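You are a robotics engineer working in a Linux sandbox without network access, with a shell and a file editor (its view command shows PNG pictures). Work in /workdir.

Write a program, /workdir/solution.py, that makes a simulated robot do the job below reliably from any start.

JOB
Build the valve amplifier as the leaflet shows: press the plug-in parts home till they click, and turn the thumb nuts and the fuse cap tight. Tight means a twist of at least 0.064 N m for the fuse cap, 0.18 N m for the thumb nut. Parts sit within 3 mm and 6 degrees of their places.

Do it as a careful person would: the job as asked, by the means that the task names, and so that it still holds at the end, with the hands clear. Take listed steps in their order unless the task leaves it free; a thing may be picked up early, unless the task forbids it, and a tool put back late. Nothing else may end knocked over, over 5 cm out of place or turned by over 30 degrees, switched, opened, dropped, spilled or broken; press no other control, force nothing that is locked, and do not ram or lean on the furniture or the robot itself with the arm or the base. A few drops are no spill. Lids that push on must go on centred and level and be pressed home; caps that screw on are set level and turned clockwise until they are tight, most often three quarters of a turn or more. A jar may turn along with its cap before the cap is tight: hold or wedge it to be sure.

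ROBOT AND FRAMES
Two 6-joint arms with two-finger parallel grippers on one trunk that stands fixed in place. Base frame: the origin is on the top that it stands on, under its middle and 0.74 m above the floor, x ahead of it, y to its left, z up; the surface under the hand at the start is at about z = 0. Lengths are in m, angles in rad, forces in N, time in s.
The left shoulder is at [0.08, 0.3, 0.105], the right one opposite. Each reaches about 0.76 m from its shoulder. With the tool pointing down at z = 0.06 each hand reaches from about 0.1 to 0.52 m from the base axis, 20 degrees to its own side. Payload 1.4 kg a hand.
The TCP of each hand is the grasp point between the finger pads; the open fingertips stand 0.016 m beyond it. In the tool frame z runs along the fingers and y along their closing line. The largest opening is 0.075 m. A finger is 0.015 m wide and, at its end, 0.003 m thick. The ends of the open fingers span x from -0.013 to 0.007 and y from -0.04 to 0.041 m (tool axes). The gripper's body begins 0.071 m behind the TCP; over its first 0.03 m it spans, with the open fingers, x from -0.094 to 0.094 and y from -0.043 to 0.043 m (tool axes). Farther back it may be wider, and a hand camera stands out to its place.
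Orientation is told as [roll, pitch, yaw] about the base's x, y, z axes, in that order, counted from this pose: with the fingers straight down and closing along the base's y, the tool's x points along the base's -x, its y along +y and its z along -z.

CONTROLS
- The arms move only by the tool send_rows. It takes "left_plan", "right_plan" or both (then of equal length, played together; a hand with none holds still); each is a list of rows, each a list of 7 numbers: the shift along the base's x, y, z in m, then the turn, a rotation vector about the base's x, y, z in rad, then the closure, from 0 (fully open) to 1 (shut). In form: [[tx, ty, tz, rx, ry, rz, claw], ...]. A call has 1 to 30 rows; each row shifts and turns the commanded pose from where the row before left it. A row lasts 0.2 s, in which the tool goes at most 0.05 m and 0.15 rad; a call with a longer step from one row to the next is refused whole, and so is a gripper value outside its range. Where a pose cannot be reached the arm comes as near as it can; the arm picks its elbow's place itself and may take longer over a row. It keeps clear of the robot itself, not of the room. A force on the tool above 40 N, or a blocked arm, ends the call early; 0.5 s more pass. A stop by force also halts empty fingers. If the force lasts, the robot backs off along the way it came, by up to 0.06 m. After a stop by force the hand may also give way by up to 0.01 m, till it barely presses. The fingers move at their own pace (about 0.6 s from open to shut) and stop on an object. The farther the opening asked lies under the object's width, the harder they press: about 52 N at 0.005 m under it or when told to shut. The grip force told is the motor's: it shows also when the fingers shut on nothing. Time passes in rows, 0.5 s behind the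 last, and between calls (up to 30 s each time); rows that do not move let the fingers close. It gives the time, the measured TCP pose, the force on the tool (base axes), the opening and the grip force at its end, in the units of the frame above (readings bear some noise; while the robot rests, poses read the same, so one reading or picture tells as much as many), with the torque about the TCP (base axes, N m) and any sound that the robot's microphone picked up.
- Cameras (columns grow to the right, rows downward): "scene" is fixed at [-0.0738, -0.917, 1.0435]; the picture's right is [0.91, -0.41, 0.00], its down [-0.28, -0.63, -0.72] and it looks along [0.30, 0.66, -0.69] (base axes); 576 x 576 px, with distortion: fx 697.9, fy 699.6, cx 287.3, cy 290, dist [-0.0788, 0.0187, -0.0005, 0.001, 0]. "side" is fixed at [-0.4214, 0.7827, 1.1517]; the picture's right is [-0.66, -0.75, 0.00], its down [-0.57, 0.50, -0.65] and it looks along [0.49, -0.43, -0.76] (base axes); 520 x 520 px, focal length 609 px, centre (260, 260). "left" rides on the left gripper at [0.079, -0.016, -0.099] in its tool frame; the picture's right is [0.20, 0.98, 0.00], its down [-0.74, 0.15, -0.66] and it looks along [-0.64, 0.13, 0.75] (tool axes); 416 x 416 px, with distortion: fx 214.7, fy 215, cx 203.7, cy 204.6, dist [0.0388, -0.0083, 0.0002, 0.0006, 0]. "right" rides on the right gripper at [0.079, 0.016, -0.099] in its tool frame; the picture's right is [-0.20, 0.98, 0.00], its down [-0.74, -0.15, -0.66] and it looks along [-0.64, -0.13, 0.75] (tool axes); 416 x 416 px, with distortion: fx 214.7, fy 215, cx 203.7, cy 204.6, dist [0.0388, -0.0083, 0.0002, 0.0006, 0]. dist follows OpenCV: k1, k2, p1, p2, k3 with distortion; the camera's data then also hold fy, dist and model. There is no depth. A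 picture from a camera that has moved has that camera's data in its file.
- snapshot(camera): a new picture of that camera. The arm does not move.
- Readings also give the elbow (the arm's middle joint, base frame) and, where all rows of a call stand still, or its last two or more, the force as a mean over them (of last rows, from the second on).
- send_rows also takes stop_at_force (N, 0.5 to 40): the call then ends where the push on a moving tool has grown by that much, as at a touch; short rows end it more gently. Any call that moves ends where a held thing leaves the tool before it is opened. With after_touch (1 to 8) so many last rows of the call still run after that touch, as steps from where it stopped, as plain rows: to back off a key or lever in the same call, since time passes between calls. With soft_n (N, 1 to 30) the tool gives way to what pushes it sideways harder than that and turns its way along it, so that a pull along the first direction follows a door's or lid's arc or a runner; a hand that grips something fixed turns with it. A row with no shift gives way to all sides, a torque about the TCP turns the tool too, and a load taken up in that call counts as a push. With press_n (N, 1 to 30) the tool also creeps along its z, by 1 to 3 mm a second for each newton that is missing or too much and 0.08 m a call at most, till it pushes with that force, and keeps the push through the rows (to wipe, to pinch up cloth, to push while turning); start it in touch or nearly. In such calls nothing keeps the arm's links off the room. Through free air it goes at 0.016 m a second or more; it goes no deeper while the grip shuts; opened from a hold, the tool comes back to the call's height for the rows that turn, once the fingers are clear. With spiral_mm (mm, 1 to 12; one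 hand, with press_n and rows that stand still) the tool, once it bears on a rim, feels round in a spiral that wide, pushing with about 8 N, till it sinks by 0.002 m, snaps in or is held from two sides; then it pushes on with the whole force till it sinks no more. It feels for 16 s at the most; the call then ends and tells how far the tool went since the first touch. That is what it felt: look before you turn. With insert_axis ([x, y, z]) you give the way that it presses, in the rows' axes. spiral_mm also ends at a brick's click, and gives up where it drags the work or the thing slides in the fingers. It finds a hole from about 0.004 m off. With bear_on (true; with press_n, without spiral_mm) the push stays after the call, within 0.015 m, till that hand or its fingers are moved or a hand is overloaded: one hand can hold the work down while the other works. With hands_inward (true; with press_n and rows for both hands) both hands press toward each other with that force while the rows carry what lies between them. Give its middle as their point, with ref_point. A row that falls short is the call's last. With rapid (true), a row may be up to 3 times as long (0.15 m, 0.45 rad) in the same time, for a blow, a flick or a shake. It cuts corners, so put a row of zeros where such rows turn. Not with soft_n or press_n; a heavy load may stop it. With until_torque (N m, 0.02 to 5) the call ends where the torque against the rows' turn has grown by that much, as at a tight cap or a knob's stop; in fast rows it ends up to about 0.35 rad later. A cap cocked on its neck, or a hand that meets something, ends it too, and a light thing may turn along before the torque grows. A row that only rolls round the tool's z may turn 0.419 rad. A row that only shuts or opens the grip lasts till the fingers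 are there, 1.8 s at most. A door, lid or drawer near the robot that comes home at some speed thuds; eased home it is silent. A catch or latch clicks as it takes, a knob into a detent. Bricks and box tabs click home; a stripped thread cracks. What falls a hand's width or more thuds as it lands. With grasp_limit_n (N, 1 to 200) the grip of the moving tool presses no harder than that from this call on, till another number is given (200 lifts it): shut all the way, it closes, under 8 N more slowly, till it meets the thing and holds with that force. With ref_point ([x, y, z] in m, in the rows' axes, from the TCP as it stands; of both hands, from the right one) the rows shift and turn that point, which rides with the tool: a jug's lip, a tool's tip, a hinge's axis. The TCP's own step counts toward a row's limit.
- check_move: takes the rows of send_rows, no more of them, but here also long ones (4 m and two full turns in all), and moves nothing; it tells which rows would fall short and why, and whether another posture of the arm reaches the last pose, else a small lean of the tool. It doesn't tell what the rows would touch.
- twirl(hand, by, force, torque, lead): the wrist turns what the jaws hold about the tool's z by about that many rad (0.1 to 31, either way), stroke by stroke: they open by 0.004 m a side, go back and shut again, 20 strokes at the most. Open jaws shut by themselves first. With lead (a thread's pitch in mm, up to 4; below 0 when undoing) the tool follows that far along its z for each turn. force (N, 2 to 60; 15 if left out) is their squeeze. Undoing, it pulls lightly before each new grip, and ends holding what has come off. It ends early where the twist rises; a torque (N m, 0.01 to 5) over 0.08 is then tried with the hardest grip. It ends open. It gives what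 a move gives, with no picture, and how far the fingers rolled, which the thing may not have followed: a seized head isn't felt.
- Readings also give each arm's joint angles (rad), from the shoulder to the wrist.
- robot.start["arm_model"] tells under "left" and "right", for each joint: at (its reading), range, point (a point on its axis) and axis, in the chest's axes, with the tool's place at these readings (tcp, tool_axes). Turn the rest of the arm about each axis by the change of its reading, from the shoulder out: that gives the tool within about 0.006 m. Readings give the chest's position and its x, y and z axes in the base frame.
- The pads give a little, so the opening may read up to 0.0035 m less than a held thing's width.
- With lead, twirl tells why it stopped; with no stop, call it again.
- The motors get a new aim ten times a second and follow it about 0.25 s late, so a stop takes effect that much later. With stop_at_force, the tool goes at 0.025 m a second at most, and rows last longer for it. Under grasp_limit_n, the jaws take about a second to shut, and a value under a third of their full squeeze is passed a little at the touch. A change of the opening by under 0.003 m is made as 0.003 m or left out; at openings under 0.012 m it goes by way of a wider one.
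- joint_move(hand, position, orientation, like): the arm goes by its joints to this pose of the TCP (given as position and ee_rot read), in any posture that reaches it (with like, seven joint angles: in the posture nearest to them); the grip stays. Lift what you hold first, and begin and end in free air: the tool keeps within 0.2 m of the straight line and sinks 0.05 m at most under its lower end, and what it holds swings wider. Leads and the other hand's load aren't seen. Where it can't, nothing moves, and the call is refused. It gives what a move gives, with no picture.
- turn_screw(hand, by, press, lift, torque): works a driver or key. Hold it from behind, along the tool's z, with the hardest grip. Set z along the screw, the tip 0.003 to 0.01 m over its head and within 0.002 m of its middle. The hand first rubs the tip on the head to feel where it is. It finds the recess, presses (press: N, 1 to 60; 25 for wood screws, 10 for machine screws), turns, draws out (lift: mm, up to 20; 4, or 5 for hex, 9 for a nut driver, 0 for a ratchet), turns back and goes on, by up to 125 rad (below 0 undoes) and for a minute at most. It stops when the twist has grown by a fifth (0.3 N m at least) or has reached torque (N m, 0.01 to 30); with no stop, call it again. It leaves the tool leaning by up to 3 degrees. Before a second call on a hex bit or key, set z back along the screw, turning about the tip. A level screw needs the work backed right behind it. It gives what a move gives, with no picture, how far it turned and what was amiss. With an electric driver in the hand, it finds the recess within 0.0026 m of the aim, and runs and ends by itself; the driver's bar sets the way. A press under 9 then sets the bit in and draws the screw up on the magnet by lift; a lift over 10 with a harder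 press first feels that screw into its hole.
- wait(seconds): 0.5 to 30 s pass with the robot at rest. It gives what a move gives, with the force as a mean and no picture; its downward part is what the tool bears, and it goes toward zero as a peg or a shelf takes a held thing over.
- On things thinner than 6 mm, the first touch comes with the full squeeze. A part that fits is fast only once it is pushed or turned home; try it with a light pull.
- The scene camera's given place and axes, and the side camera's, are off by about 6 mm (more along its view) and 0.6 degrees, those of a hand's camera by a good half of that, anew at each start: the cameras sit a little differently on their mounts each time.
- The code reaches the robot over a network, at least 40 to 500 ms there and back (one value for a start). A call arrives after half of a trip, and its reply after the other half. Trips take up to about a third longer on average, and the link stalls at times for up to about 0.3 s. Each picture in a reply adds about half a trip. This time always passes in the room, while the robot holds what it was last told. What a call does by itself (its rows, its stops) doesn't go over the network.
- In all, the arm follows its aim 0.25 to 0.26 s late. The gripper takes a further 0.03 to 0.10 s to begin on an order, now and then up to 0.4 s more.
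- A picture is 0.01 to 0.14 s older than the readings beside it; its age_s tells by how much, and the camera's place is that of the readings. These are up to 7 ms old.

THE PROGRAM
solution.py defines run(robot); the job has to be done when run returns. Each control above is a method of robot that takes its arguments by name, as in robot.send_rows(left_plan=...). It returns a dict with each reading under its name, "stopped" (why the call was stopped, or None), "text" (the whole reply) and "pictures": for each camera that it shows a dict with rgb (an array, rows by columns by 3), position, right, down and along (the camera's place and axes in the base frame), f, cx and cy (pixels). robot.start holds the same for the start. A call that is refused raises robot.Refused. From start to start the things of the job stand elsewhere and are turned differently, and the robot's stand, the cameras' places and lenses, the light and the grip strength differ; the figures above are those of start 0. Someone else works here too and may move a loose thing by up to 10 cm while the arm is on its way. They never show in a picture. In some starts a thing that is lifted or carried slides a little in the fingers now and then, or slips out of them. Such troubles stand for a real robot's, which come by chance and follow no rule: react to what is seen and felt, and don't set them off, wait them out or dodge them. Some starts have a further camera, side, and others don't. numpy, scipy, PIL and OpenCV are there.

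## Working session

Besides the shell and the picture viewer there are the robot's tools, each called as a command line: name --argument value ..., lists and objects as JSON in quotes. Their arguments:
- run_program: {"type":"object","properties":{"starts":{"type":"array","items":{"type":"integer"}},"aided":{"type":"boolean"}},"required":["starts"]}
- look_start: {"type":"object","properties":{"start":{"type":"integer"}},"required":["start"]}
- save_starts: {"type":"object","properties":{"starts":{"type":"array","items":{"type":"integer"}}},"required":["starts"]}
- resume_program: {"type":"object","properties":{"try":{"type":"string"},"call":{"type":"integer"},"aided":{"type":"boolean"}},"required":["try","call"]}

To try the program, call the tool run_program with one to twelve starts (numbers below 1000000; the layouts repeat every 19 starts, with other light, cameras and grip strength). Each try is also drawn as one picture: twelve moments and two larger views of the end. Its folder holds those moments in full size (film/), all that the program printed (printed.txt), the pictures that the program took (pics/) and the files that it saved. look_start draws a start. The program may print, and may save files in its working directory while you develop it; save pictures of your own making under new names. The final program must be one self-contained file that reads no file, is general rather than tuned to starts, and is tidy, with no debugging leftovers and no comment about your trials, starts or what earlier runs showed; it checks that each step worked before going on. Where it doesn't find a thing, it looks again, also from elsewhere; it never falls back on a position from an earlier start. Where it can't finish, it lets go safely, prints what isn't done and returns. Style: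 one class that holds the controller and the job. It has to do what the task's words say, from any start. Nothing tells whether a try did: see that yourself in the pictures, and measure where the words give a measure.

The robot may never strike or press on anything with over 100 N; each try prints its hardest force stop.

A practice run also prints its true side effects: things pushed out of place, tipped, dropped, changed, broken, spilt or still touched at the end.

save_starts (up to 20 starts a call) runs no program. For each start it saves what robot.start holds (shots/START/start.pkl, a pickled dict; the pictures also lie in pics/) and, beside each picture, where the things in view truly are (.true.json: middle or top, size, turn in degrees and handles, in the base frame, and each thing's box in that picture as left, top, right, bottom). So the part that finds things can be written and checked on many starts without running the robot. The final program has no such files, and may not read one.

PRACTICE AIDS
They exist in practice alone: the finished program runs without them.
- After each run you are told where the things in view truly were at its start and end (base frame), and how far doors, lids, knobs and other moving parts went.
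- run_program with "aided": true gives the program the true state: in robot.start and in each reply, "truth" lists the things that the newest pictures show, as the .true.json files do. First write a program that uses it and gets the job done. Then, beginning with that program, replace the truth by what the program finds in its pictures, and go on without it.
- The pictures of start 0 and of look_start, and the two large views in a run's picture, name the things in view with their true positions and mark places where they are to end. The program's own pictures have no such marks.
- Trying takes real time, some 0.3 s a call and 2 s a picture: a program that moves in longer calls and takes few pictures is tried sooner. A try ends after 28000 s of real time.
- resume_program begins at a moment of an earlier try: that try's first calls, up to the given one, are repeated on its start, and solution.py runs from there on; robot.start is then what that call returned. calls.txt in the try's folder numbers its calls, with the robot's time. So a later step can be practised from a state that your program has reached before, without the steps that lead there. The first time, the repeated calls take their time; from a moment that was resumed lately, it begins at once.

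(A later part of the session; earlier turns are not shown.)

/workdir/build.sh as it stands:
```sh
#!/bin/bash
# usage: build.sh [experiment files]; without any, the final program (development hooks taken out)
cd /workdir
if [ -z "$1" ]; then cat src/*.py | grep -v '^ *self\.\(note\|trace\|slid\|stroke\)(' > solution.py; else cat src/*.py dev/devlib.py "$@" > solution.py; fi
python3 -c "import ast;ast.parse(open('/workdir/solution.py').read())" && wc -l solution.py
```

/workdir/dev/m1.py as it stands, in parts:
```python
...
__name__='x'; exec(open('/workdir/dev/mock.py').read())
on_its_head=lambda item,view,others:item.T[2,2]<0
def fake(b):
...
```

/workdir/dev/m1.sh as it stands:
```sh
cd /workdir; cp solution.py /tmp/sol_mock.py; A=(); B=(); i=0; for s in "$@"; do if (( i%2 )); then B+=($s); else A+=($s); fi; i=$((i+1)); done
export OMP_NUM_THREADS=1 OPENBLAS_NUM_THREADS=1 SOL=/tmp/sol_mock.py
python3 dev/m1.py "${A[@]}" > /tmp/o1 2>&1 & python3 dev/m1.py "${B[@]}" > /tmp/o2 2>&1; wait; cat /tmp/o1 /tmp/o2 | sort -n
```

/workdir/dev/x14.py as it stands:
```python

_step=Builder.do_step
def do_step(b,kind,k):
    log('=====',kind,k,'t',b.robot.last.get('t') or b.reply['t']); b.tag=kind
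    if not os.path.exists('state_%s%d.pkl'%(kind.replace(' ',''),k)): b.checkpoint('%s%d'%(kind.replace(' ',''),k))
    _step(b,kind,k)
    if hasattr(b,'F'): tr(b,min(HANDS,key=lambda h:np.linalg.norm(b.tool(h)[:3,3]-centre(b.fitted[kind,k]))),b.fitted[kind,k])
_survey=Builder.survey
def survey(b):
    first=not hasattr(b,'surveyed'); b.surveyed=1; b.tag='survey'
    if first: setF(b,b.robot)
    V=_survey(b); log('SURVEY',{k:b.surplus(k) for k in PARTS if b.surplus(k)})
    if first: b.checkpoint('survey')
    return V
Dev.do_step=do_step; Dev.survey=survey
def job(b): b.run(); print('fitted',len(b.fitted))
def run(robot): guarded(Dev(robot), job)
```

```bash
cd /workdir; cat src/70_fit.py; cat dev/devlib.py; cat dev/xlib.py; cat dev/x15.py; cat lg.sh
```

```text
    # ------------------------------------------------------------ fitting

    def sight(self, hand):
        """Looks, and trims the arm's place so that the chassis is where the camera sees it."""
        view, arm = self.look(hand), self.arms[hand]
        fit = fit_edges(self.chassis, [view], self.about(self.chassis), view.T, [.005] * 3 + [.0012] * 3, (5, 3, 2, 2))
        self.note("sight", hand, fit)
        if fit.share > .45:
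            correction = self.chassis.T @ inverse(fit.T)
            arm.trim, view.T = correction @ arm.trim, correction @ view.T
            self.read(self.reply)
        return view

    def aim_at(self, hand, seat):
        """The tool's pose, nearest to its present one, that puts the held part at this pose."""
        arm = self.arms[hand]
        side = arm.load.T[:3, 0]
        if arm.load.kind == "guard":
            side = seat[:3, 0] * np.sign(seat[:3, 0] @ side)
        return along(seat[:3, 2], seat[:3, 3], side) @ inverse(arm.grip)

    def height(self, hand):
        """The height of the held part's foot, or of the empty hand's TCP."""
        return (self.arms[hand].load.T if self.arms[hand].load else self.tool(hand))[2, 3]

    def bring(self, hand, place, whim):
        """Takes the held part to hover over its place, turned so that the hand has room all the way down; whim varies that turn."""
        arm = self.arms[hand]
        kind = arm.load.kind
        tools = place @ spins(kind, 90) @ inverse(arm.grip)
        rates, tools = self.rate_place(hand, kind, tools, slack=True), shift(z=PARTS[kind].over + .014) @ tools
        rates += .1 * abs(np.nan_to_num(self.reach(hand, tools)[:, 5])) + whim * self.random.random(len(rates))
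        self.note("bring", kind, round(rates.min(), 1))
        if np.isinf(rates.min()):
            raise RuntimeError(f"the {hand} hand has no room at the {kind}'s place")
        self.park(OTHER[hand])
        self.travel(hand, self.reach(hand, tools[rates.argmin()]), rest=2)
        for hover in (.008, .004):
            self.check_load(hand, self.sight(hand))
            T = self.aim_at(hand, shift(z=PARTS[kind].over + hover) @ place)
            self.glide(hand, T, pace=.4, rest=1)
        self.settle(hand, T, arm.grip[2, 3], .5 * MM)

    def lower(self, hand, T, floor):
        """Lets the held part down till it bears on something or its foot is at floor, and gives its height.

        T is the tool's pose with the foot at height zero.
        """
        goal = self.height(hand)
        while goal > floor and self.height(hand) < goal + 2.3 * MM:
            goal -= 2 * MM
            if not self.drive(hand, [self.reach_or_fail(hand, shift(z=goal) @ T)], pace=.15, rest=1, touch=True):
                break
        return self.height(hand)

    def rub(self, hand, place, ahead, sweep):
        """Slides the held part to and fro on what it bears on, lane by lane; tells whether it got lower."""
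        arm, T, level = self.arms[hand], self.aim_at(hand, place), self.height(hand)
        across, pulls, give = np.cross(Z, ahead), [2., 2.], 1.6 * MM
        for count, lane in enumerate((0, .2, -.2, -.4, 0, .4, .6, .2, -.3, -.6, -.8, -.4, .4, .8, 1, -1)):
            spot = sweep * ((-1) ** count * (1 + count / 24) * ahead + lane * across)
            way = unit(spot - (arm.load.T - place)[:3, 3] * [1, 1, 0])
            self.bear(hand, pose(None, spot + level * Z) @ T, pulls[count % 2] * way - 10 * Z, pace=.2)
            end = (arm.load.T - place)[:3, 3]
            self.slid(count, pulls[count % 2], end @ ahead, end @ across, end[2] - level)
            pulls[count % 2] = np.clip(pulls[count % 2] + 300 * (spot - end) @ way, 0, 8)
            if end[2] < level - give and not self.clicked:
                if self.slide_down(hand, place) < level - 2.5 * MM or self.is_down(hand):
                    return True
                give = level - end[2] + .6 * MM       # it was the arm that gave
            if self.clicked:
                return True
        return False

    def is_down(self, hand):
        return self.clicked or self.height(hand) < PARTS[self.arms[hand].load.kind].rest + .003

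    def slide_down(self, hand, place):
        """Takes a part that has entered its place down till it bears on something, and gives its height."""
        T, spec = self.aim_at(hand, place), PARTS[self.arms[hand].load.kind]
        if spec.rest + .009 < self.height(hand) and spec.over == spec.entry:
            self.glide(hand, shift(z=spec.rest + .006) @ T, rest=1, stop_at_force=25)
        return self.lower(hand, T, spec.rest - .009)

    def feel_in(self, hand, place, attempt):
        """Sets the held part down beside the mouth of its place and works it in; tells whether it got down."""
        T, spec = self.aim_at(hand, place), PARTS[self.arms[hand].load.kind]
        ahead = unit(T[:3, 0] * [1, 1, 0])
        beside, deep = pose(None, -spec.sweep * ahead) @ T, spec.entry - (.009 if spec.glass else .0035)
        self.glide(hand, shift(z=(spec.over if spec.glass else spec.entry) + .003) @ beside, pace=.3, rest=1)
        entered = self.lower(hand, beside, deep - .003) < deep
        self.trace(hand, "set down", place)
        if entered:
            self.slide_down(hand, place)
        for count, way in enumerate((ahead, np.cross(Z, ahead), -np.cross(Z, ahead), -ahead)):
            if ((entered and not attempt) or count or self.clicked) and self.is_down(hand):
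                return True
            if not self.rub(hand, place, way, spec.sweep * (1 + attempt / 4)):
                return False
            self.trace(hand, "lower", place)
        return self.is_down(hand)

    def press(self, hand, T, forces, tip):
        """Bears down ever harder with the point tip beyond the TCP, till something clicks; T is the tool's pose at no height."""
        for force in forces:
            if not self.clicked and self.arms[hand].force[2] < 32:
                self.bear(hand, shift(z=self.tool(hand)[2, 3] - T[2, 3]) @ T, -force * Z, tip)
                self.trace(hand, "press %d" % force, T)
        return self.clicked

    def release(self, hand, place):
        """Eases off, lets the part go where it is, and lifts the hand clear of it."""
        item = self.arms[hand].load
        self.drive(hand, [self.posture(hand)], pace=.3)
        item.T, item.fitted = along(Z, place[:3, 3] + PARTS[item.kind].seat * Z, item.T[:3, 0]), True
        self.let_go(hand, shift(z=clearing(item.kind)) @ self.tool(hand), .012)

    def withdraw(self, hand):
        """Eases off and lifts the held part out of its place."""
        self.drive(hand, [self.posture(hand)], pace=.3)
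        rise = PARTS[self.arms[hand].load.kind].over + .012 - self.height(hand)
        self.glide(hand, shift(z=max(rise, .006)) @ self.tool(hand), pace=.3, rest=1)

    def insert(self, hand, place):
        """Puts the held part into its place, presses it home if it is a plug-in part, and lets it go."""
        arm = self.arms[hand]
        item, spec = arm.load, PARTS[arm.load.kind]
        for attempt in range(4):
            self.bring(hand, place, .3 * attempt)
            self.clicked = False
            down = self.feel_in(hand, place, attempt)
            self.trace(hand, "felt %s" % down, place)
            if spec.fix == "press" and (down or spec.glass):
                self.press(hand, self.aim_at(hand, place), (12, 18, 23, 28, 32, 36), inverse(self.tool(hand)) @ item.T[:, 3])
            if self.clicked or (down and not spec.glass):
                return self.release(hand, place)
            self.withdraw(hand)
        raise RuntimeError(f"the {item.kind} does not go into its place")

    def push_home(self, item, place):
        """Presses with both fingertips on the top of a part that has not clicked yet."""
        spec, top = PARTS[item.kind], 2 * item.shape.middle[2]
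        leans = np.array([0, -8, -15, 8, 16]) * DEG
        tools = (place @ turns()[:, None] @ np.array([grasp(spec.seat + top, lean, .016) for lean in leans])).reshape(-1, 4, 4)
        width = .5 * spec.width
        rates = [self.rate_lines(hand, shifts(Z, (-.004, .02)) @ tools[:, None], width, [item]) + np.tile(4 * abs(leans), 24) for hand in HANDS]
        if np.isinf(np.min(rates)):
            raise RuntimeError(f"no hand has room to press the {item.kind}")
        side, k = np.unravel_index(np.argmin(rates), np.shape(rates))
        hand, T = HANDS[side], tools[k]
        self.park(OTHER[hand])
        self.set_fingers(hand, width)
        self.travel(hand, self.reach(hand, shift(z=.02) @ T), rest=2)
        self.sight(hand)
        self.glide(hand, shift(z=.008) @ T, rest=1)
        self.settle(hand, shift(z=.008) @ T, .016)
        self.lower(hand, shift(z=-T[2, 3]) @ T, T[2, 3] - .012)
        self.press(hand, T, (15, 21, 27, 32, 36, 40), [0, 0, .016, 1])
        self.drive(hand, [self.posture(hand)], pace=.3)
        self.glide(hand, shift(z=.02) @ T)
        if not self.clicked:
            raise RuntimeError(f"the {item.kind} does not click home")

    def plan_strokes(self, item, place):
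        """The hand and its poses on the longest clear stroke clockwise round a nut or cap at height zero."""
        spec, best = PARTS[item.kind], Record(cost=np.inf)
        grasps, costs = top_grasps(item.kind)
        for hand, (held, cost) in itertools.product(HANDS, zip(grasps, costs)):
            tools = place @ turns(72)[::-1] @ held
            rates = self.rate_lines(hand, shifts(Z, (spec.seat, spec.seat + .008)) @ tools[:, None], spec.width + .012, [item])
            roll = self.reach(hand, shift(z=spec.seat) @ tools)[:, 5]
            good = (rates < 2) & (abs(np.roll(roll, -1) - roll) < .5)
            for first in np.nonzero(good & ~np.roll(good, 1))[0]:
                some = (first + np.arange(np.argmin(np.roll(good, -first)))) % 72
                total = 60 / len(some) + cost / 2 + rates[some].mean()
                if total < best.cost:
                    best = Record(cost=total, hand=hand, tools=tools[some], lean=held)
        if np.isinf(best.cost):
            raise RuntimeError(f"no hand has room to turn the {item.kind}")
        return best

    def twist(self, hand, tools, thread, pace):
        """Turns the hand through these poses; tells whether it met the twist asked for, which may show as slipping fingers."""
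        for some in np.array_split(tools, len(tools) // 25 + 1):
            done = self.drive(hand, self.reach(hand, some), pace=pace, touch=True, until_torque=thread.torque)
            if not done or self.arms[hand].torque[2] > thread.torque + .05:
                return True
        return False

    def tighten(self, item, place):
        """Turns a nut or cap clockwise, stroke by stroke, till it has twice withstood more than the twist asked for."""
        spec, plan = PARTS[item.kind], self.plan_strokes(item, place)
        hand, arm, thread = plan.hand, self.arms[plan.hand], THREADS[item.kind]
        self.note("strokes", hand, (5 * len(plan.tools), tw(plan.lean)))
        self.park(OTHER[hand])
        arm.claw = 1 - (spec.width + .012) / OPEN
        self.travel(hand, self.reach(hand, self.leant(hand, shift(z=spec.rest + .022) @ plan.tools[0])), rest=2)
        self.sight(hand)
        self.close_in(hand, shift(z=spec.rest) @ plan.tools[0])
        turned, stops = 0., 0
        while True:
            tools = shift(z=max(spec.rest - turned / (2 * np.pi) * thread.pitch, spec.seat)) @ plan.tools
            self.set_fingers(hand, 0, grasp_limit_n=thread.squeeze)
            if abs(arm.width - spec.width) > .003:
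                raise RuntimeError(f"the {hand} hand misses the {item.kind} that it is to turn")
            met = self.twist(hand, tools[1:11] if stops else tools[1:], thread, .5 if stops else 1)
            steps = int(np.argmax(tools[:, :3, 0] @ self.tool(hand)[:3, 0]))
            self.stroke(hand, item, not met, steps * 5, tools[steps])
            if abs(arm.width - spec.width) > .003:
                raise RuntimeError(f"the {hand} hand slipped off the {item.kind}")
            turned, stops = turned + steps * 5 * DEG, (stops + 1) * met
            self.drive(hand, [self.reach(hand, tools[steps])], pace=.5)
            self.set_fingers(hand, spec.width + .012)
            if stops == 2 or turned > 2 * np.pi * ((spec.rest - spec.seat) / thread.pitch + 4):
                break
            self.drive(hand, self.reach(hand, tools[steps::-1]), rest=1)
            self.settle(hand, tools[0], tries=1)
        self.glide(hand, self.leant(hand, shift(z=spec.rest + .022) @ plan.tools[steps]))
        if stops < 2:
            raise RuntimeError(f"the {item.kind} does not get tight")

# ======== development only
import pickle, time, json
np.set_printoptions(precision=1, suppress=True, linewidth=200)
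class Spy:
    def __init__(s, robot):
        s._r = robot; s.Refused=getattr(robot,'Refused',KeyError); s.start = robot.start; s.calls = []; s.n = 0; s.last = robot.start; s.f = open('calls_log.txt', 'w')
    def __getattr__(s, name):
        f = getattr(s._r, name)
        def g(**kw):
            o = f(**kw); s.n += 1; s.last = o
            opts = {k: (v if not k.endswith('_plan') else len(v)) for k, v in kw.items()}
            extra = [l for l in o.get('text', '').split('\n') if not l.startswith(('left', 'right', 'chest', 't:'))]
            odd=[l for l in extra if name!='snapshot' and not l.startswith(('stops so far','heard: snap')) and 'torque grew' not in l and l.strip()]
            if odd: log('   TEXT n',s.n,name,str(odd)[:300])
            print(s.n, 't=%s' % o.get('t'), name, opts, o.get('stopped'), extra if name != 'snapshot' else '', file=s.f, flush=True)
            return o
        return g
LOG = open('log.txt', 'w')
def log(*a): print(*a, file=LOG, flush=True)
def mm(T): return (np.asarray(T)[:3, 3] * 1e3).round(1)
def tw(T): d = to_twist(T); return np.r_[d[:3] / DEG, d[3:] * 1e3].round(1)
class Stream:
    def __init__(s, name): s.f = open(name, 'wb'); s.n = 0
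    def append(s, d): pickle.dump(d, s.f); s.f.flush(); s.n += 1
    def __len__(s): return s.n
class Dev(Builder):
    reply = None
    def __init__(s, robot):
        s.views = Stream('views.pkl'); s.lags = []; s.truth = robot.start.get('truth'); s.tag = ''
        super().__init__(Spy(robot)); s.reply = robot.start
    def look(s, camera):
        v = super().look(camera); o = s.robot.last; s.truth = o.get('truth')
        s.views.append(dict(tag=s.tag, n=s.robot.n, camera=camera, rgb=o['pictures'][camera]['rgb'], lens=vars(v.lens), T=v.T, mat=v.mat, mask=np.packbits(v.mask), truth=s.truth,
                            arms={h: dict(motor=a.motor, way=a.way, width=a.width, tool=s.tool(h), grip=a.grip, load=a.load and a.load.kind, mount=a.model.mount) for h, a in s.arms.items()},
                            things=[(t.kind, t.T) for t in s.things]))
        return v
    def drive(s, hand, *legs, **kw):
        a = s.arms[hand]; m0, w0 = a.motor, a.way; r = super().drive(hand, *legs, **kw)
        s.lags.append(dict(hand=hand, m0=m0, w0=w0, m1=a.motor, w1=a.way, done=r, n=s.robot.n, err=legs[-1][-1] - s.posture(hand), load=a.load and a.load.kind, F=a.force, M=a.torque, kw=kw)); return r
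    def save(s):
        pickle.dump(dict(lags=s.lags), open('dev.pkl', 'wb'))
    def state(s):
        return dict(arms={h: {**vars(a), 'model': vars(a.model), 'load': [id(t) for t in s.things].index(id(a.load)) if a.load else None} for h, a in s.arms.items()},
                    things=[{k: v for k, v in vars(t).items() if k not in ('shape','rivals')} for t in s.things], fitted={k:[id(t) for t in s.things].index(id(v)) for k,v in s.fitted.items()}, cameras=s.cameras, mats=s.mats, lenses={k: vars(l) for k, l in s.lenses.items()})
    def checkpoint(s, name):
        pickle.dump(s.state(), open(f'state_{name}.pkl', 'wb')); log('CHECKPOINT', name, 'call', s.robot.n)
    def restore(s, path):
        d = pickle.load(open(path, 'rb')); s.things = [Record(**{'fitted':False,'known_end':False,'gain':0,'rivals':[],'floor':0.,'stood_up':False,**t}, shape=SHAPES[t['kind']]) for t in d['things']]; s.cameras = d['cameras']; s.lenses = {k: Record(**l) for k, l in d['lenses'].items()}
        s.chassis = [t for t in s.things if t.kind == 'chassis'][0]; s.room = [t for t in s.things if t.kind == 'room'][0]; s.mats = d.get('mats', s.mats)
        s.fitted={k:s.things[i] for k,i in d.get('fitted',{}).items()}
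        for h, a in d['arms'].items():
            s.arms[h] = Record(**{**a, 'model': Record(**a['model']), 'load': None if a['load'] is None else s.things[a['load']]})
def guarded(b, f):
    import traceback
    t = time.time()
    try: f(b)
    except Exception: traceback.print_exc(); log(traceback.format_exc())
    finally: b.save(); print('wall %.0f cpu %.0f calls %d pics %d' % (time.time() - t, time.process_time(), b.robot.n, len(b.views)))
def _note(s, what, kind, fit):
    if what=='blob': return log('  blob', kind.grid[kind.cells].mean(0)[:2]*1e3, int(kind.area*1e6), fit and (fit.kind, int(fit.gain), round(float(fit.T[2,2]))))
    if what=='TROUBLE':
        import traceback; return log('TROUBLE n',s.robot.n,fit,[f.name for f in traceback.extract_tb(fit.__traceback__)][1:])
    if not hasattr(fit,'motion'): return log('  ', what, kind, fit)
    log('  ', what, kind, tw(fit.motion), '%.2f' % fit.share, fit.count)
def _trace(s, hand, what, place, peek=False):
    a = s.arms[hand]; r = s.reply; t = None
    if not a.load: return log(what,'n',s.robot.n,'z %.1f'%(s.height(hand)*1e3),'F',a.force,'clicked',s.clicked)
    if what.startswith('press'): place=s.place
    s.place=place
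    if peek and a.load and s.truth is not None and hasattr(s, 'F'):
        if s.robot.last.get('truth') is None or 'pictures' not in s.robot.last or not s.robot.last['pictures']: s.look(hand)
        t = truth_of(s, a.load.kind, centre(a.load))
    p = apply(inverse(s.chassis.T), place[:3, 3]) * [1, 1, 0] * 1e3
    log(what, 'n', s.robot.n, 'mid', apply(inverse(s.chassis.T), centre(a.load)) * 1e3 - p if a.load else '', 'TR', t and (t[1] - p, t[5], t[7]), 'F', a.force, 'M', np.round(a.torque * 100), 'w %.1f' % (a.width * 1e3),
        [l[:200] for l in r['text'].split('\n') if not l.startswith(('left', 'right', 'chest', 't:'))] or '')
Dev.note = _note; Dev.trace = _trace
def _slid(s, count, pull, x, y, z): print('[%.1fN %.1f %.1f %.1f]' % (pull, x * 1e3, y * 1e3, z * 1e3), end='', file=LOG, flush=True)
Dev.slid = _slid
def _stroke(s, hand, item, done, deg, T):
    a=s.arms[hand]; r=s.reply; log('   stroke',deg,'done',done,'err',tw(inverse(T)@s.tool(hand)),'F',a.force,'M',np.round(a.torque*100),'w %.1f'%(a.width*1e3),r['stopped'] or '',[l for l in r['text'].split('\n') if l.startswith('heard')] or '')
Dev.stroke=_stroke
NAMES={'ceramic fuse':'fuse','output transformer':'transformer','valve guard':'guard','rectifier valve':'rectifier','screening can':'can','fluted knob':'knob','thumb nut':'nut'}
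def truth_things(b,start):
    tr=json.load(open(f'/workdir/shots/{start}/pics/000_scene.true.json'))['things']; c=tr[0]
    F=b.chassis.T@inverse(planar(*c['centre'][:2],c['yaw']*DEG)); b.F=F; out=[]
    for t in tr[1:]:
        k=NAMES.get(t['name'],t['name']); s=SHAPES[k]
        T=pose(None,t['centre'])@turn(Z,t['yaw']*DEG)
        if t['tilt']>45: T=T@turn(Y,np.pi/2)
        out.append(thing(k,F@T@shift(*-s.middle)))
    return out
def truth_of(b,kind,near):
    L=[t for t in (b.truth or []) if NAMES.get(t['name'],t['name'])==kind]
    if not L: return None
    t=min(L,key=lambda t:np.linalg.norm(apply(b.F,t['centre'])-near)); c=b.truth[0]
    C=inverse(planar(*c['centre'][:2],c['yaw']*DEG)) if 'chassis' in c['name'] else inverse(b.chassis.T)@b.F
    return 'truth in chassis',apply(C,t['centre'])*1e3,'world',apply(b.F,t['centre'])*1e3,'tilt',t['tilt'],'yaw',t['yaw'],t.get('foot_top_z')
def rolls(T,h,n=24,tilts=(0,)):
    return np.array([T@turn(Z,a)@shift(z=h)@turn(Y,t*DEG)@DOWN for t in tilts for a in np.arange(n)*2*np.pi/n])
def choose(b,hand,poses,lift,width,skip,rollpref=0):
    steps=np.array([[shift(z=z)@T for z in np.linspace(.005,lift,4)] for T in poses]); q=b.reach(hand,steps)
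    gap=b.clearance(hand,q,b.surroundings(skip),width,None,b.balls(OTHER[hand])).min(1)
    sc=np.minimum(gap,.012)+.004*np.minimum(joint_margin(q).min(1),.2)-.001*abs(np.nan_to_num(q[:,0,5])-rollpref)
    k=int(np.argmax(sc))
    if gap[k]<.001: raise RuntimeError('no grasp')
    return poses[k]
def st(b,hand,tag,T=None):
    a=b.arms[hand]; r=b.reply
    log(tag,'n',b.robot.n,'tool',mm(inverse(b.chassis.T)@b.tool(hand)) if T is None else ('err',tw(inverse(T)@b.tool(hand))),'F',a.force,'M',np.round(a.torque*100),'w %.1f'%(a.width*1e3),'g',r[hand+'_grip_force'],
        [l[:250] for l in r['text'].split('\n') if not l.startswith(('left','right','chest','t:'))] or '')
def pick_up(b,hand,it,h,force,lift=.06,w=None):
    b.tag='pick '+it.kind; w=w or min(OPEN,2*it.shape.half[0]+.025)
    G=choose(b,hand,rolls(it.T,h),lift,w,[it]); b.arms[hand].claw=1-w/OPEN
    b.travel(hand,b.reach(hand,shift(z=lift)@G),rest=2); v=b.look(hand)
    f=fit_edges(it,[v],b.about(it),it.T,[0,0,0,.005,.005,.001],(10,6,3,2)); log('fit',it.kind,tw(f.motion),'%.2f'%f.share,f.count)
    G=f.T@inverse(it.T)@G; it.T=f.T
    b.glide(hand,G,rest=1); st(b,hand,'at',G); b.settle(hand,G); st(b,hand,'settled',G); b.look(hand)
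    b.set_fingers(hand,0,grasp_limit_n=force); st(b,hand,'shut',G); a=b.arms[hand]; a.load=it; a.grip=inverse(b.tool(hand))@it.T; log('grip',tw(a.grip@inverse(DOWN@shift(z=-h))))
    a.grip=DOWN@shift(z=-h); b.glide(hand,shift(z=lift)@G,rest=2); st(b,hand,'lifted'); in_hand(b,hand)
    if b.reply['stopped']: raise RuntimeError('lost')
def in_hand(b,hand,v=None):
    a=b.arms[hand]; v=v or b.look(hand); T=b.tool(hand)
    f=fit_edges(a.load,[v],b.about(a.load),T,[.01,.03,0,.002,.001,.001],(8,5,3,2)); log('in hand',tw(f.motion),'%.2f'%f.share,f.count,'model',apply(inverse(b.chassis.T),centre(a.load))*1e3,'world',centre(a.load)*1e3,truth_of(b,a.load.kind,centre(a.load)))
    return f
def sight(b,hand):
    v=b.look(hand); f=fit_edges(b.chassis,[v],b.about(b.chassis),v.T,[.01]*3+[.002]*3,(5,3,2,2)); a=b.arms[hand]
    M=b.chassis.T@inverse(f.T); T=b.tool(hand); log('sight',tw(inverse(T)@M@T),'%.2f'%f.share,f.count); a.trim=M@a.trim; v.T=M@v.T; b.read(b.reply); return v
def hover(b,hand,S,up,rollpref=0):
    a=b.arms[hand]; it=a.load; b.tag='place '+it.kind; h=a.grip[2,3]
    G=choose(b,hand,rolls(S,h),up,a.width+.012,[it],rollpref); b.travel(hand,b.reach(hand,shift(z=up+.008)@G)); b.glide(hand,shift(z=up)@G,rest=2)
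    in_hand(b,hand,sight(b,hand)); b.settle(hand,shift(z=up)@G); st(b,hand,'hover',shift(z=up)@G); return G
def let_go(b,hand,up=.035):
    a=b.arms[hand]; it=a.load; b.set_fingers(hand,min(OPEN,a.width+.014)); a.load=None; st(b,hand,'opened')
    T=shift(z=up)@b.tool(hand); b.glide(hand,T,rest=2); st(b,hand,'away',T); b.look(hand); log(truth_of(b,it.kind,centre(it))); a.trim=np.eye(4)
def find(b,kind,k=0): return [t for t in b.things if t.kind==kind][k]
def spot(b,x,y,z): return b.chassis.T@shift(x*MM,y*MM,z*MM)
def lying_truth(b,start):
    P=truth_things(b,start)
    for t in P:
        if abs(t.T[2,2])<.5:
            c=centre(t); ax=t.T[:3,2]
            if 'valve' in t.kind: ax=-t.T[:3,1]
            if t.kind=='capacitor': ax=-ax
            t.T=along(ax,c,Z)@shift(*-t.shape.middle)
    return P
def near(b,kind,x,y): return min([t for t in b.things if t.kind==kind],key=lambda t:np.hypot(*(centre(t)[:2]-[x,y])))
def place_of(b,kind,k): return b.chassis.T@shift(*PARTS[kind].places[k])

def setup16(b):
    b.restore('/workdir/runs/006_start16/state_cal.pkl'); b.things+=lying_truth(b,16)
    b.things+=[thing('leaflet',shift(.58,-.07,0)@turn(Y,.4)),thing('rack',planar(.3475,.245,np.pi/2))]
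def scan(b,h,P,span=4,step=.8):
    a=b.arms[h]; K=PARTS[a.load.kind]; b.check_load(h,b.sight(h)); b.glide(h,b.aim_at(h,shift(z=K.entry+.004)@P),rest=1); b.check_load(h,b.sight(h)); b.trace(h,'above',P)
    T0=b.aim_at(h,shift(z=K.entry+.004)@P); c=np.zeros(3); last=None
    for ax in (0,1):
        u=unit(T0[:3,ax]*[1,1,0]); res=[]; good=[]
        for d in np.arange(-span,span+.01,step):
            T=shift(*(c+u*d*MM))@T0; b.glide(h,T,rest=1); b.settle(h,T,a.grip[2,3],.4*MM,1); p0=(a.load.T-P)[:3,3]
            b.glide(h,shift(z=-.008)@b.tool(h),pace=.15,rest=1,touch=True); p=(a.load.T-P)[:3,3]; dz=(b.height(h)-K.entry)*1e3
            res.append('%.1f,%.1f:%.1f'%(p0@u*1e3,p0@np.cross(Z,u)*1e3,dz)); good.append((dz,p0@u))
            b.glide(h,shift(z=K.entry+.004-b.height(h))@b.tool(h))
        log('scan',ax,' '.join(res)); g=np.array(good); m=g[:,0]<g[:,0].min()+1.2; c=c+u*g[m,1].mean()
    T=shift(*c)@T0; b.glide(h,T,rest=1); b.settle(h,T,a.grip[2,3],.4*MM,2); b.look(h); b.trace(h,'best',P)
def press_test(b,h,P,zs=(3,1,-2,-5,-8,-11)):
    a=b.arms[h]; it=a.load; K=PARTS[it.kind]; T=shift(z=-b.height(h))@b.tool(h)
    for z in zs:
        ok=b.glide(h,shift(z=K.seat+z*MM)@T,pace=.2,rest=2,touch=True); b.trace(h,'press %.0f'%z,P)
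        if not ok or 'heard' in b.reply['text']: break
    b.glide(h,shift(z=b.height(h))@T,rest=1); b.let_go(h,shift(z=.05)@b.tool(h)); b.look(h); log(truth_of(b,it.kind,centre(it))); a.trim=np.eye(4)
def sweep(b,h,G,a0,a1,z0,z1,**kw):
    n=int(abs(a1-a0)/.15)+1
    P=np.array([shift(z=z0+(z1-z0)*k/n)@G@turn(Z,a0+(a1-a0)*k/n) for k in range(1,n+1)]); q=b.reach(h,P); assert (joint_margin(q-b.arms[h].model.zero)>0).all(),q
    r=b.drive(h,q,**kw); return r
def tr(b,h,it): b.look(h); t=truth_of(b,it.kind,centre(it)); log('   ',t and (t[1],t[5],t[7],t[8]))
import os
def start_no(): 
    c=os.getcwd(); return int(c.split('start')[-1]) if 'start' in c else int(os.environ.get('ST',0))
def setF(b,robot):
    c=(robot.start.get('truth') or [None])[0]
    if c: b.F=b.chassis.T@inverse(planar(*c['centre'][:2],c['yaw']*DEG))
def step(b,kind,k):
    log('=====',kind,k,'t',b.reply['t']); b.tag=kind; b.checkpoint('%s%d'%(kind.replace(' ',''),k))
    try: b.do_step(kind,k)
    except RuntimeError as e:
        log('TROUBLE',e); print(kind,k,e)
        if 'where it was' not in str(e): raise
        b.do_step(kind,k)
    if hasattr(b,'F'): tr(b,min(HANDS,key=lambda h:np.linalg.norm(b.tool(h)[:3,3]-centre(b.fitted[kind,k]))),b.fitted[kind,k])


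STEPS[:]=[s for s in STEPS if s in (('transformer',0),('nut',0),('fuse',0),('fuse cap',0),('input valve',0),('guard',0),('nut',2),('knob',0),('knob',1))]
_bring=Builder.bring
def bring(b,hand,place,whim):
    a=b.arms[hand]; key=(a.load.kind,round(place[0,3],3),round(place[1,3],3)); done=b.__dict__.setdefault('dropped',set())
    if key not in done:
        done.add(key); R=np.random.default_rng(start_no()*100+len(done)); k=a.load.kind
        if (start_no()+len(done))%3==0 or k=='fuse' or k=='guard':
            over=k!='guard' and R.random()<.35
            if over:
                _bring(b,hand,place,whim); b.park(OTHER[hand])
            for _ in range(200):
                up=R.uniform(.005,.06); ang=R.uniform(-40,40)*(k!='guard'); T=shift(z=up)@b.tool(hand)@turn(Y,ang*DEG)
                if over: T=shift(*R.uniform(-.1,.1,2))@T
                elif k in('fuse','guard'): T=shift(*R.uniform(-.07,.07,2))@T
                q=b.reach(hand,T)
                if joint_margin(q-a.model.zero)>.05 and b.clearance(hand,[q],b.surroundings(),None,b.load_balls(a.load,a.grip),b.other_balls(hand))[0]>.01:
                    b.travel(hand,q); break
            b.set_fingers(hand,min(a.width+.02,OPEN)); b.send(hand,[np.zeros(6)]*6); b.set_fingers(hand,0); b.look(hand)
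            log('DROPPED',k,'over' if over else '','up %.0f ang %.0f'%(up*1e3,ang),centre(a.load)*1e3,truth_of(b,k,centre(a.load)))
            raise RuntimeError('test drop')
    return _bring(b,hand,place,whim)
Dev.bring=bring
import builtins
def print(*a,**k):
    if 'file' in k or not str(a[0]).startswith('Trouble'): builtins.print(*a,**k)
#!/bin/bash
# lg.sh NNN_startS [width]: the log from the survey's end on
sed -n '/CHECKPOINT survey/,$p' /workdir/runs/$1*/log.txt | grep -v "^   blob\|^  blob" | sed "s/array//g; s/np.float64//g; s/np.float32//g; s/  */ /g; s/[][(),']//g; s/tool err//; s/truth in chassis/TR/" | cut -c1-${2:-200}
```

```bash
cd /workdir; sed -i 's/^on_its_head=lambda item,view,others:item.T\[2,2\]<0/true_rest=lambda item,view,others:item.T/' dev/m1.py; ./build.sh dev/xlib.py dev/x14.py; D=1 timeout 570 dev/m1.sh $(seq 0 18)
```

```text
2506 solution.py
0 751s cpu 20 RRRR output valve1 fit1.1 route4.6 bring[(0.3)];R guard0 fit2.0 route5.6 bring[(2.6)]; nut2 fit2.6 route3.6 bring[(1.8)] l80@-15;
1 687s cpu 17 R capacitor0 fit0.6 route4.2 bring[(1.5)];R
2 810s cpu 25 RRR_22RR_28RR
3 845s cpu 25 RRRR_28RRRR
4 896s cpu 30 RRRRRR_28RR_34RRR_28R
5 761s cpu 21 RRRRRRR knob1 fit1.1 route4.1 bring[(0.2)];
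6 705s cpu 26 RRR
7 664s cpu 16 RR knob0 fit4.3 route4.3 bring[(3.0)];
8 836s cpu 24 RRR_22 input valve0 fit0.6 route4.1 bring[(1.2)];R_28R(output valve 9.4)(output valve 9.0)RRR
9 868s cpu 27 RRRR_28RR_22R_34RRRR knob1 fit2.7 route2.7 bring[(1.5)];
10 846s cpu 27 RRR_28R_28R_28RRRRR
11 681s cpu 24 RR(input valve inf)(input valve 6.0)
12 858s cpu 24 RRRRRRR_22RR nut3 fit1.6 route bring[] !!no nut is to be seen[fetch];R
13 684s cpu 22 RR
14 680s cpu 22 RRR(knob inf)
15 687s cpu 22 R transformer1 fit2.8 route2.8 bring[(0.8)]; nut1 fit2.7 route2.7 bring[(0.8)] r75@-15;R
16 663s cpu 16 R output valve1 fit1.1 route5.0 bring[(0.6)];
17 686s cpu 18 RR rectifier0 fit1.3 route4.4 bring[(0.0)];R
18 747s cpu 23 RRR_22R output valve1 fit0.8 route4.4 bring[(0.5)];R
```

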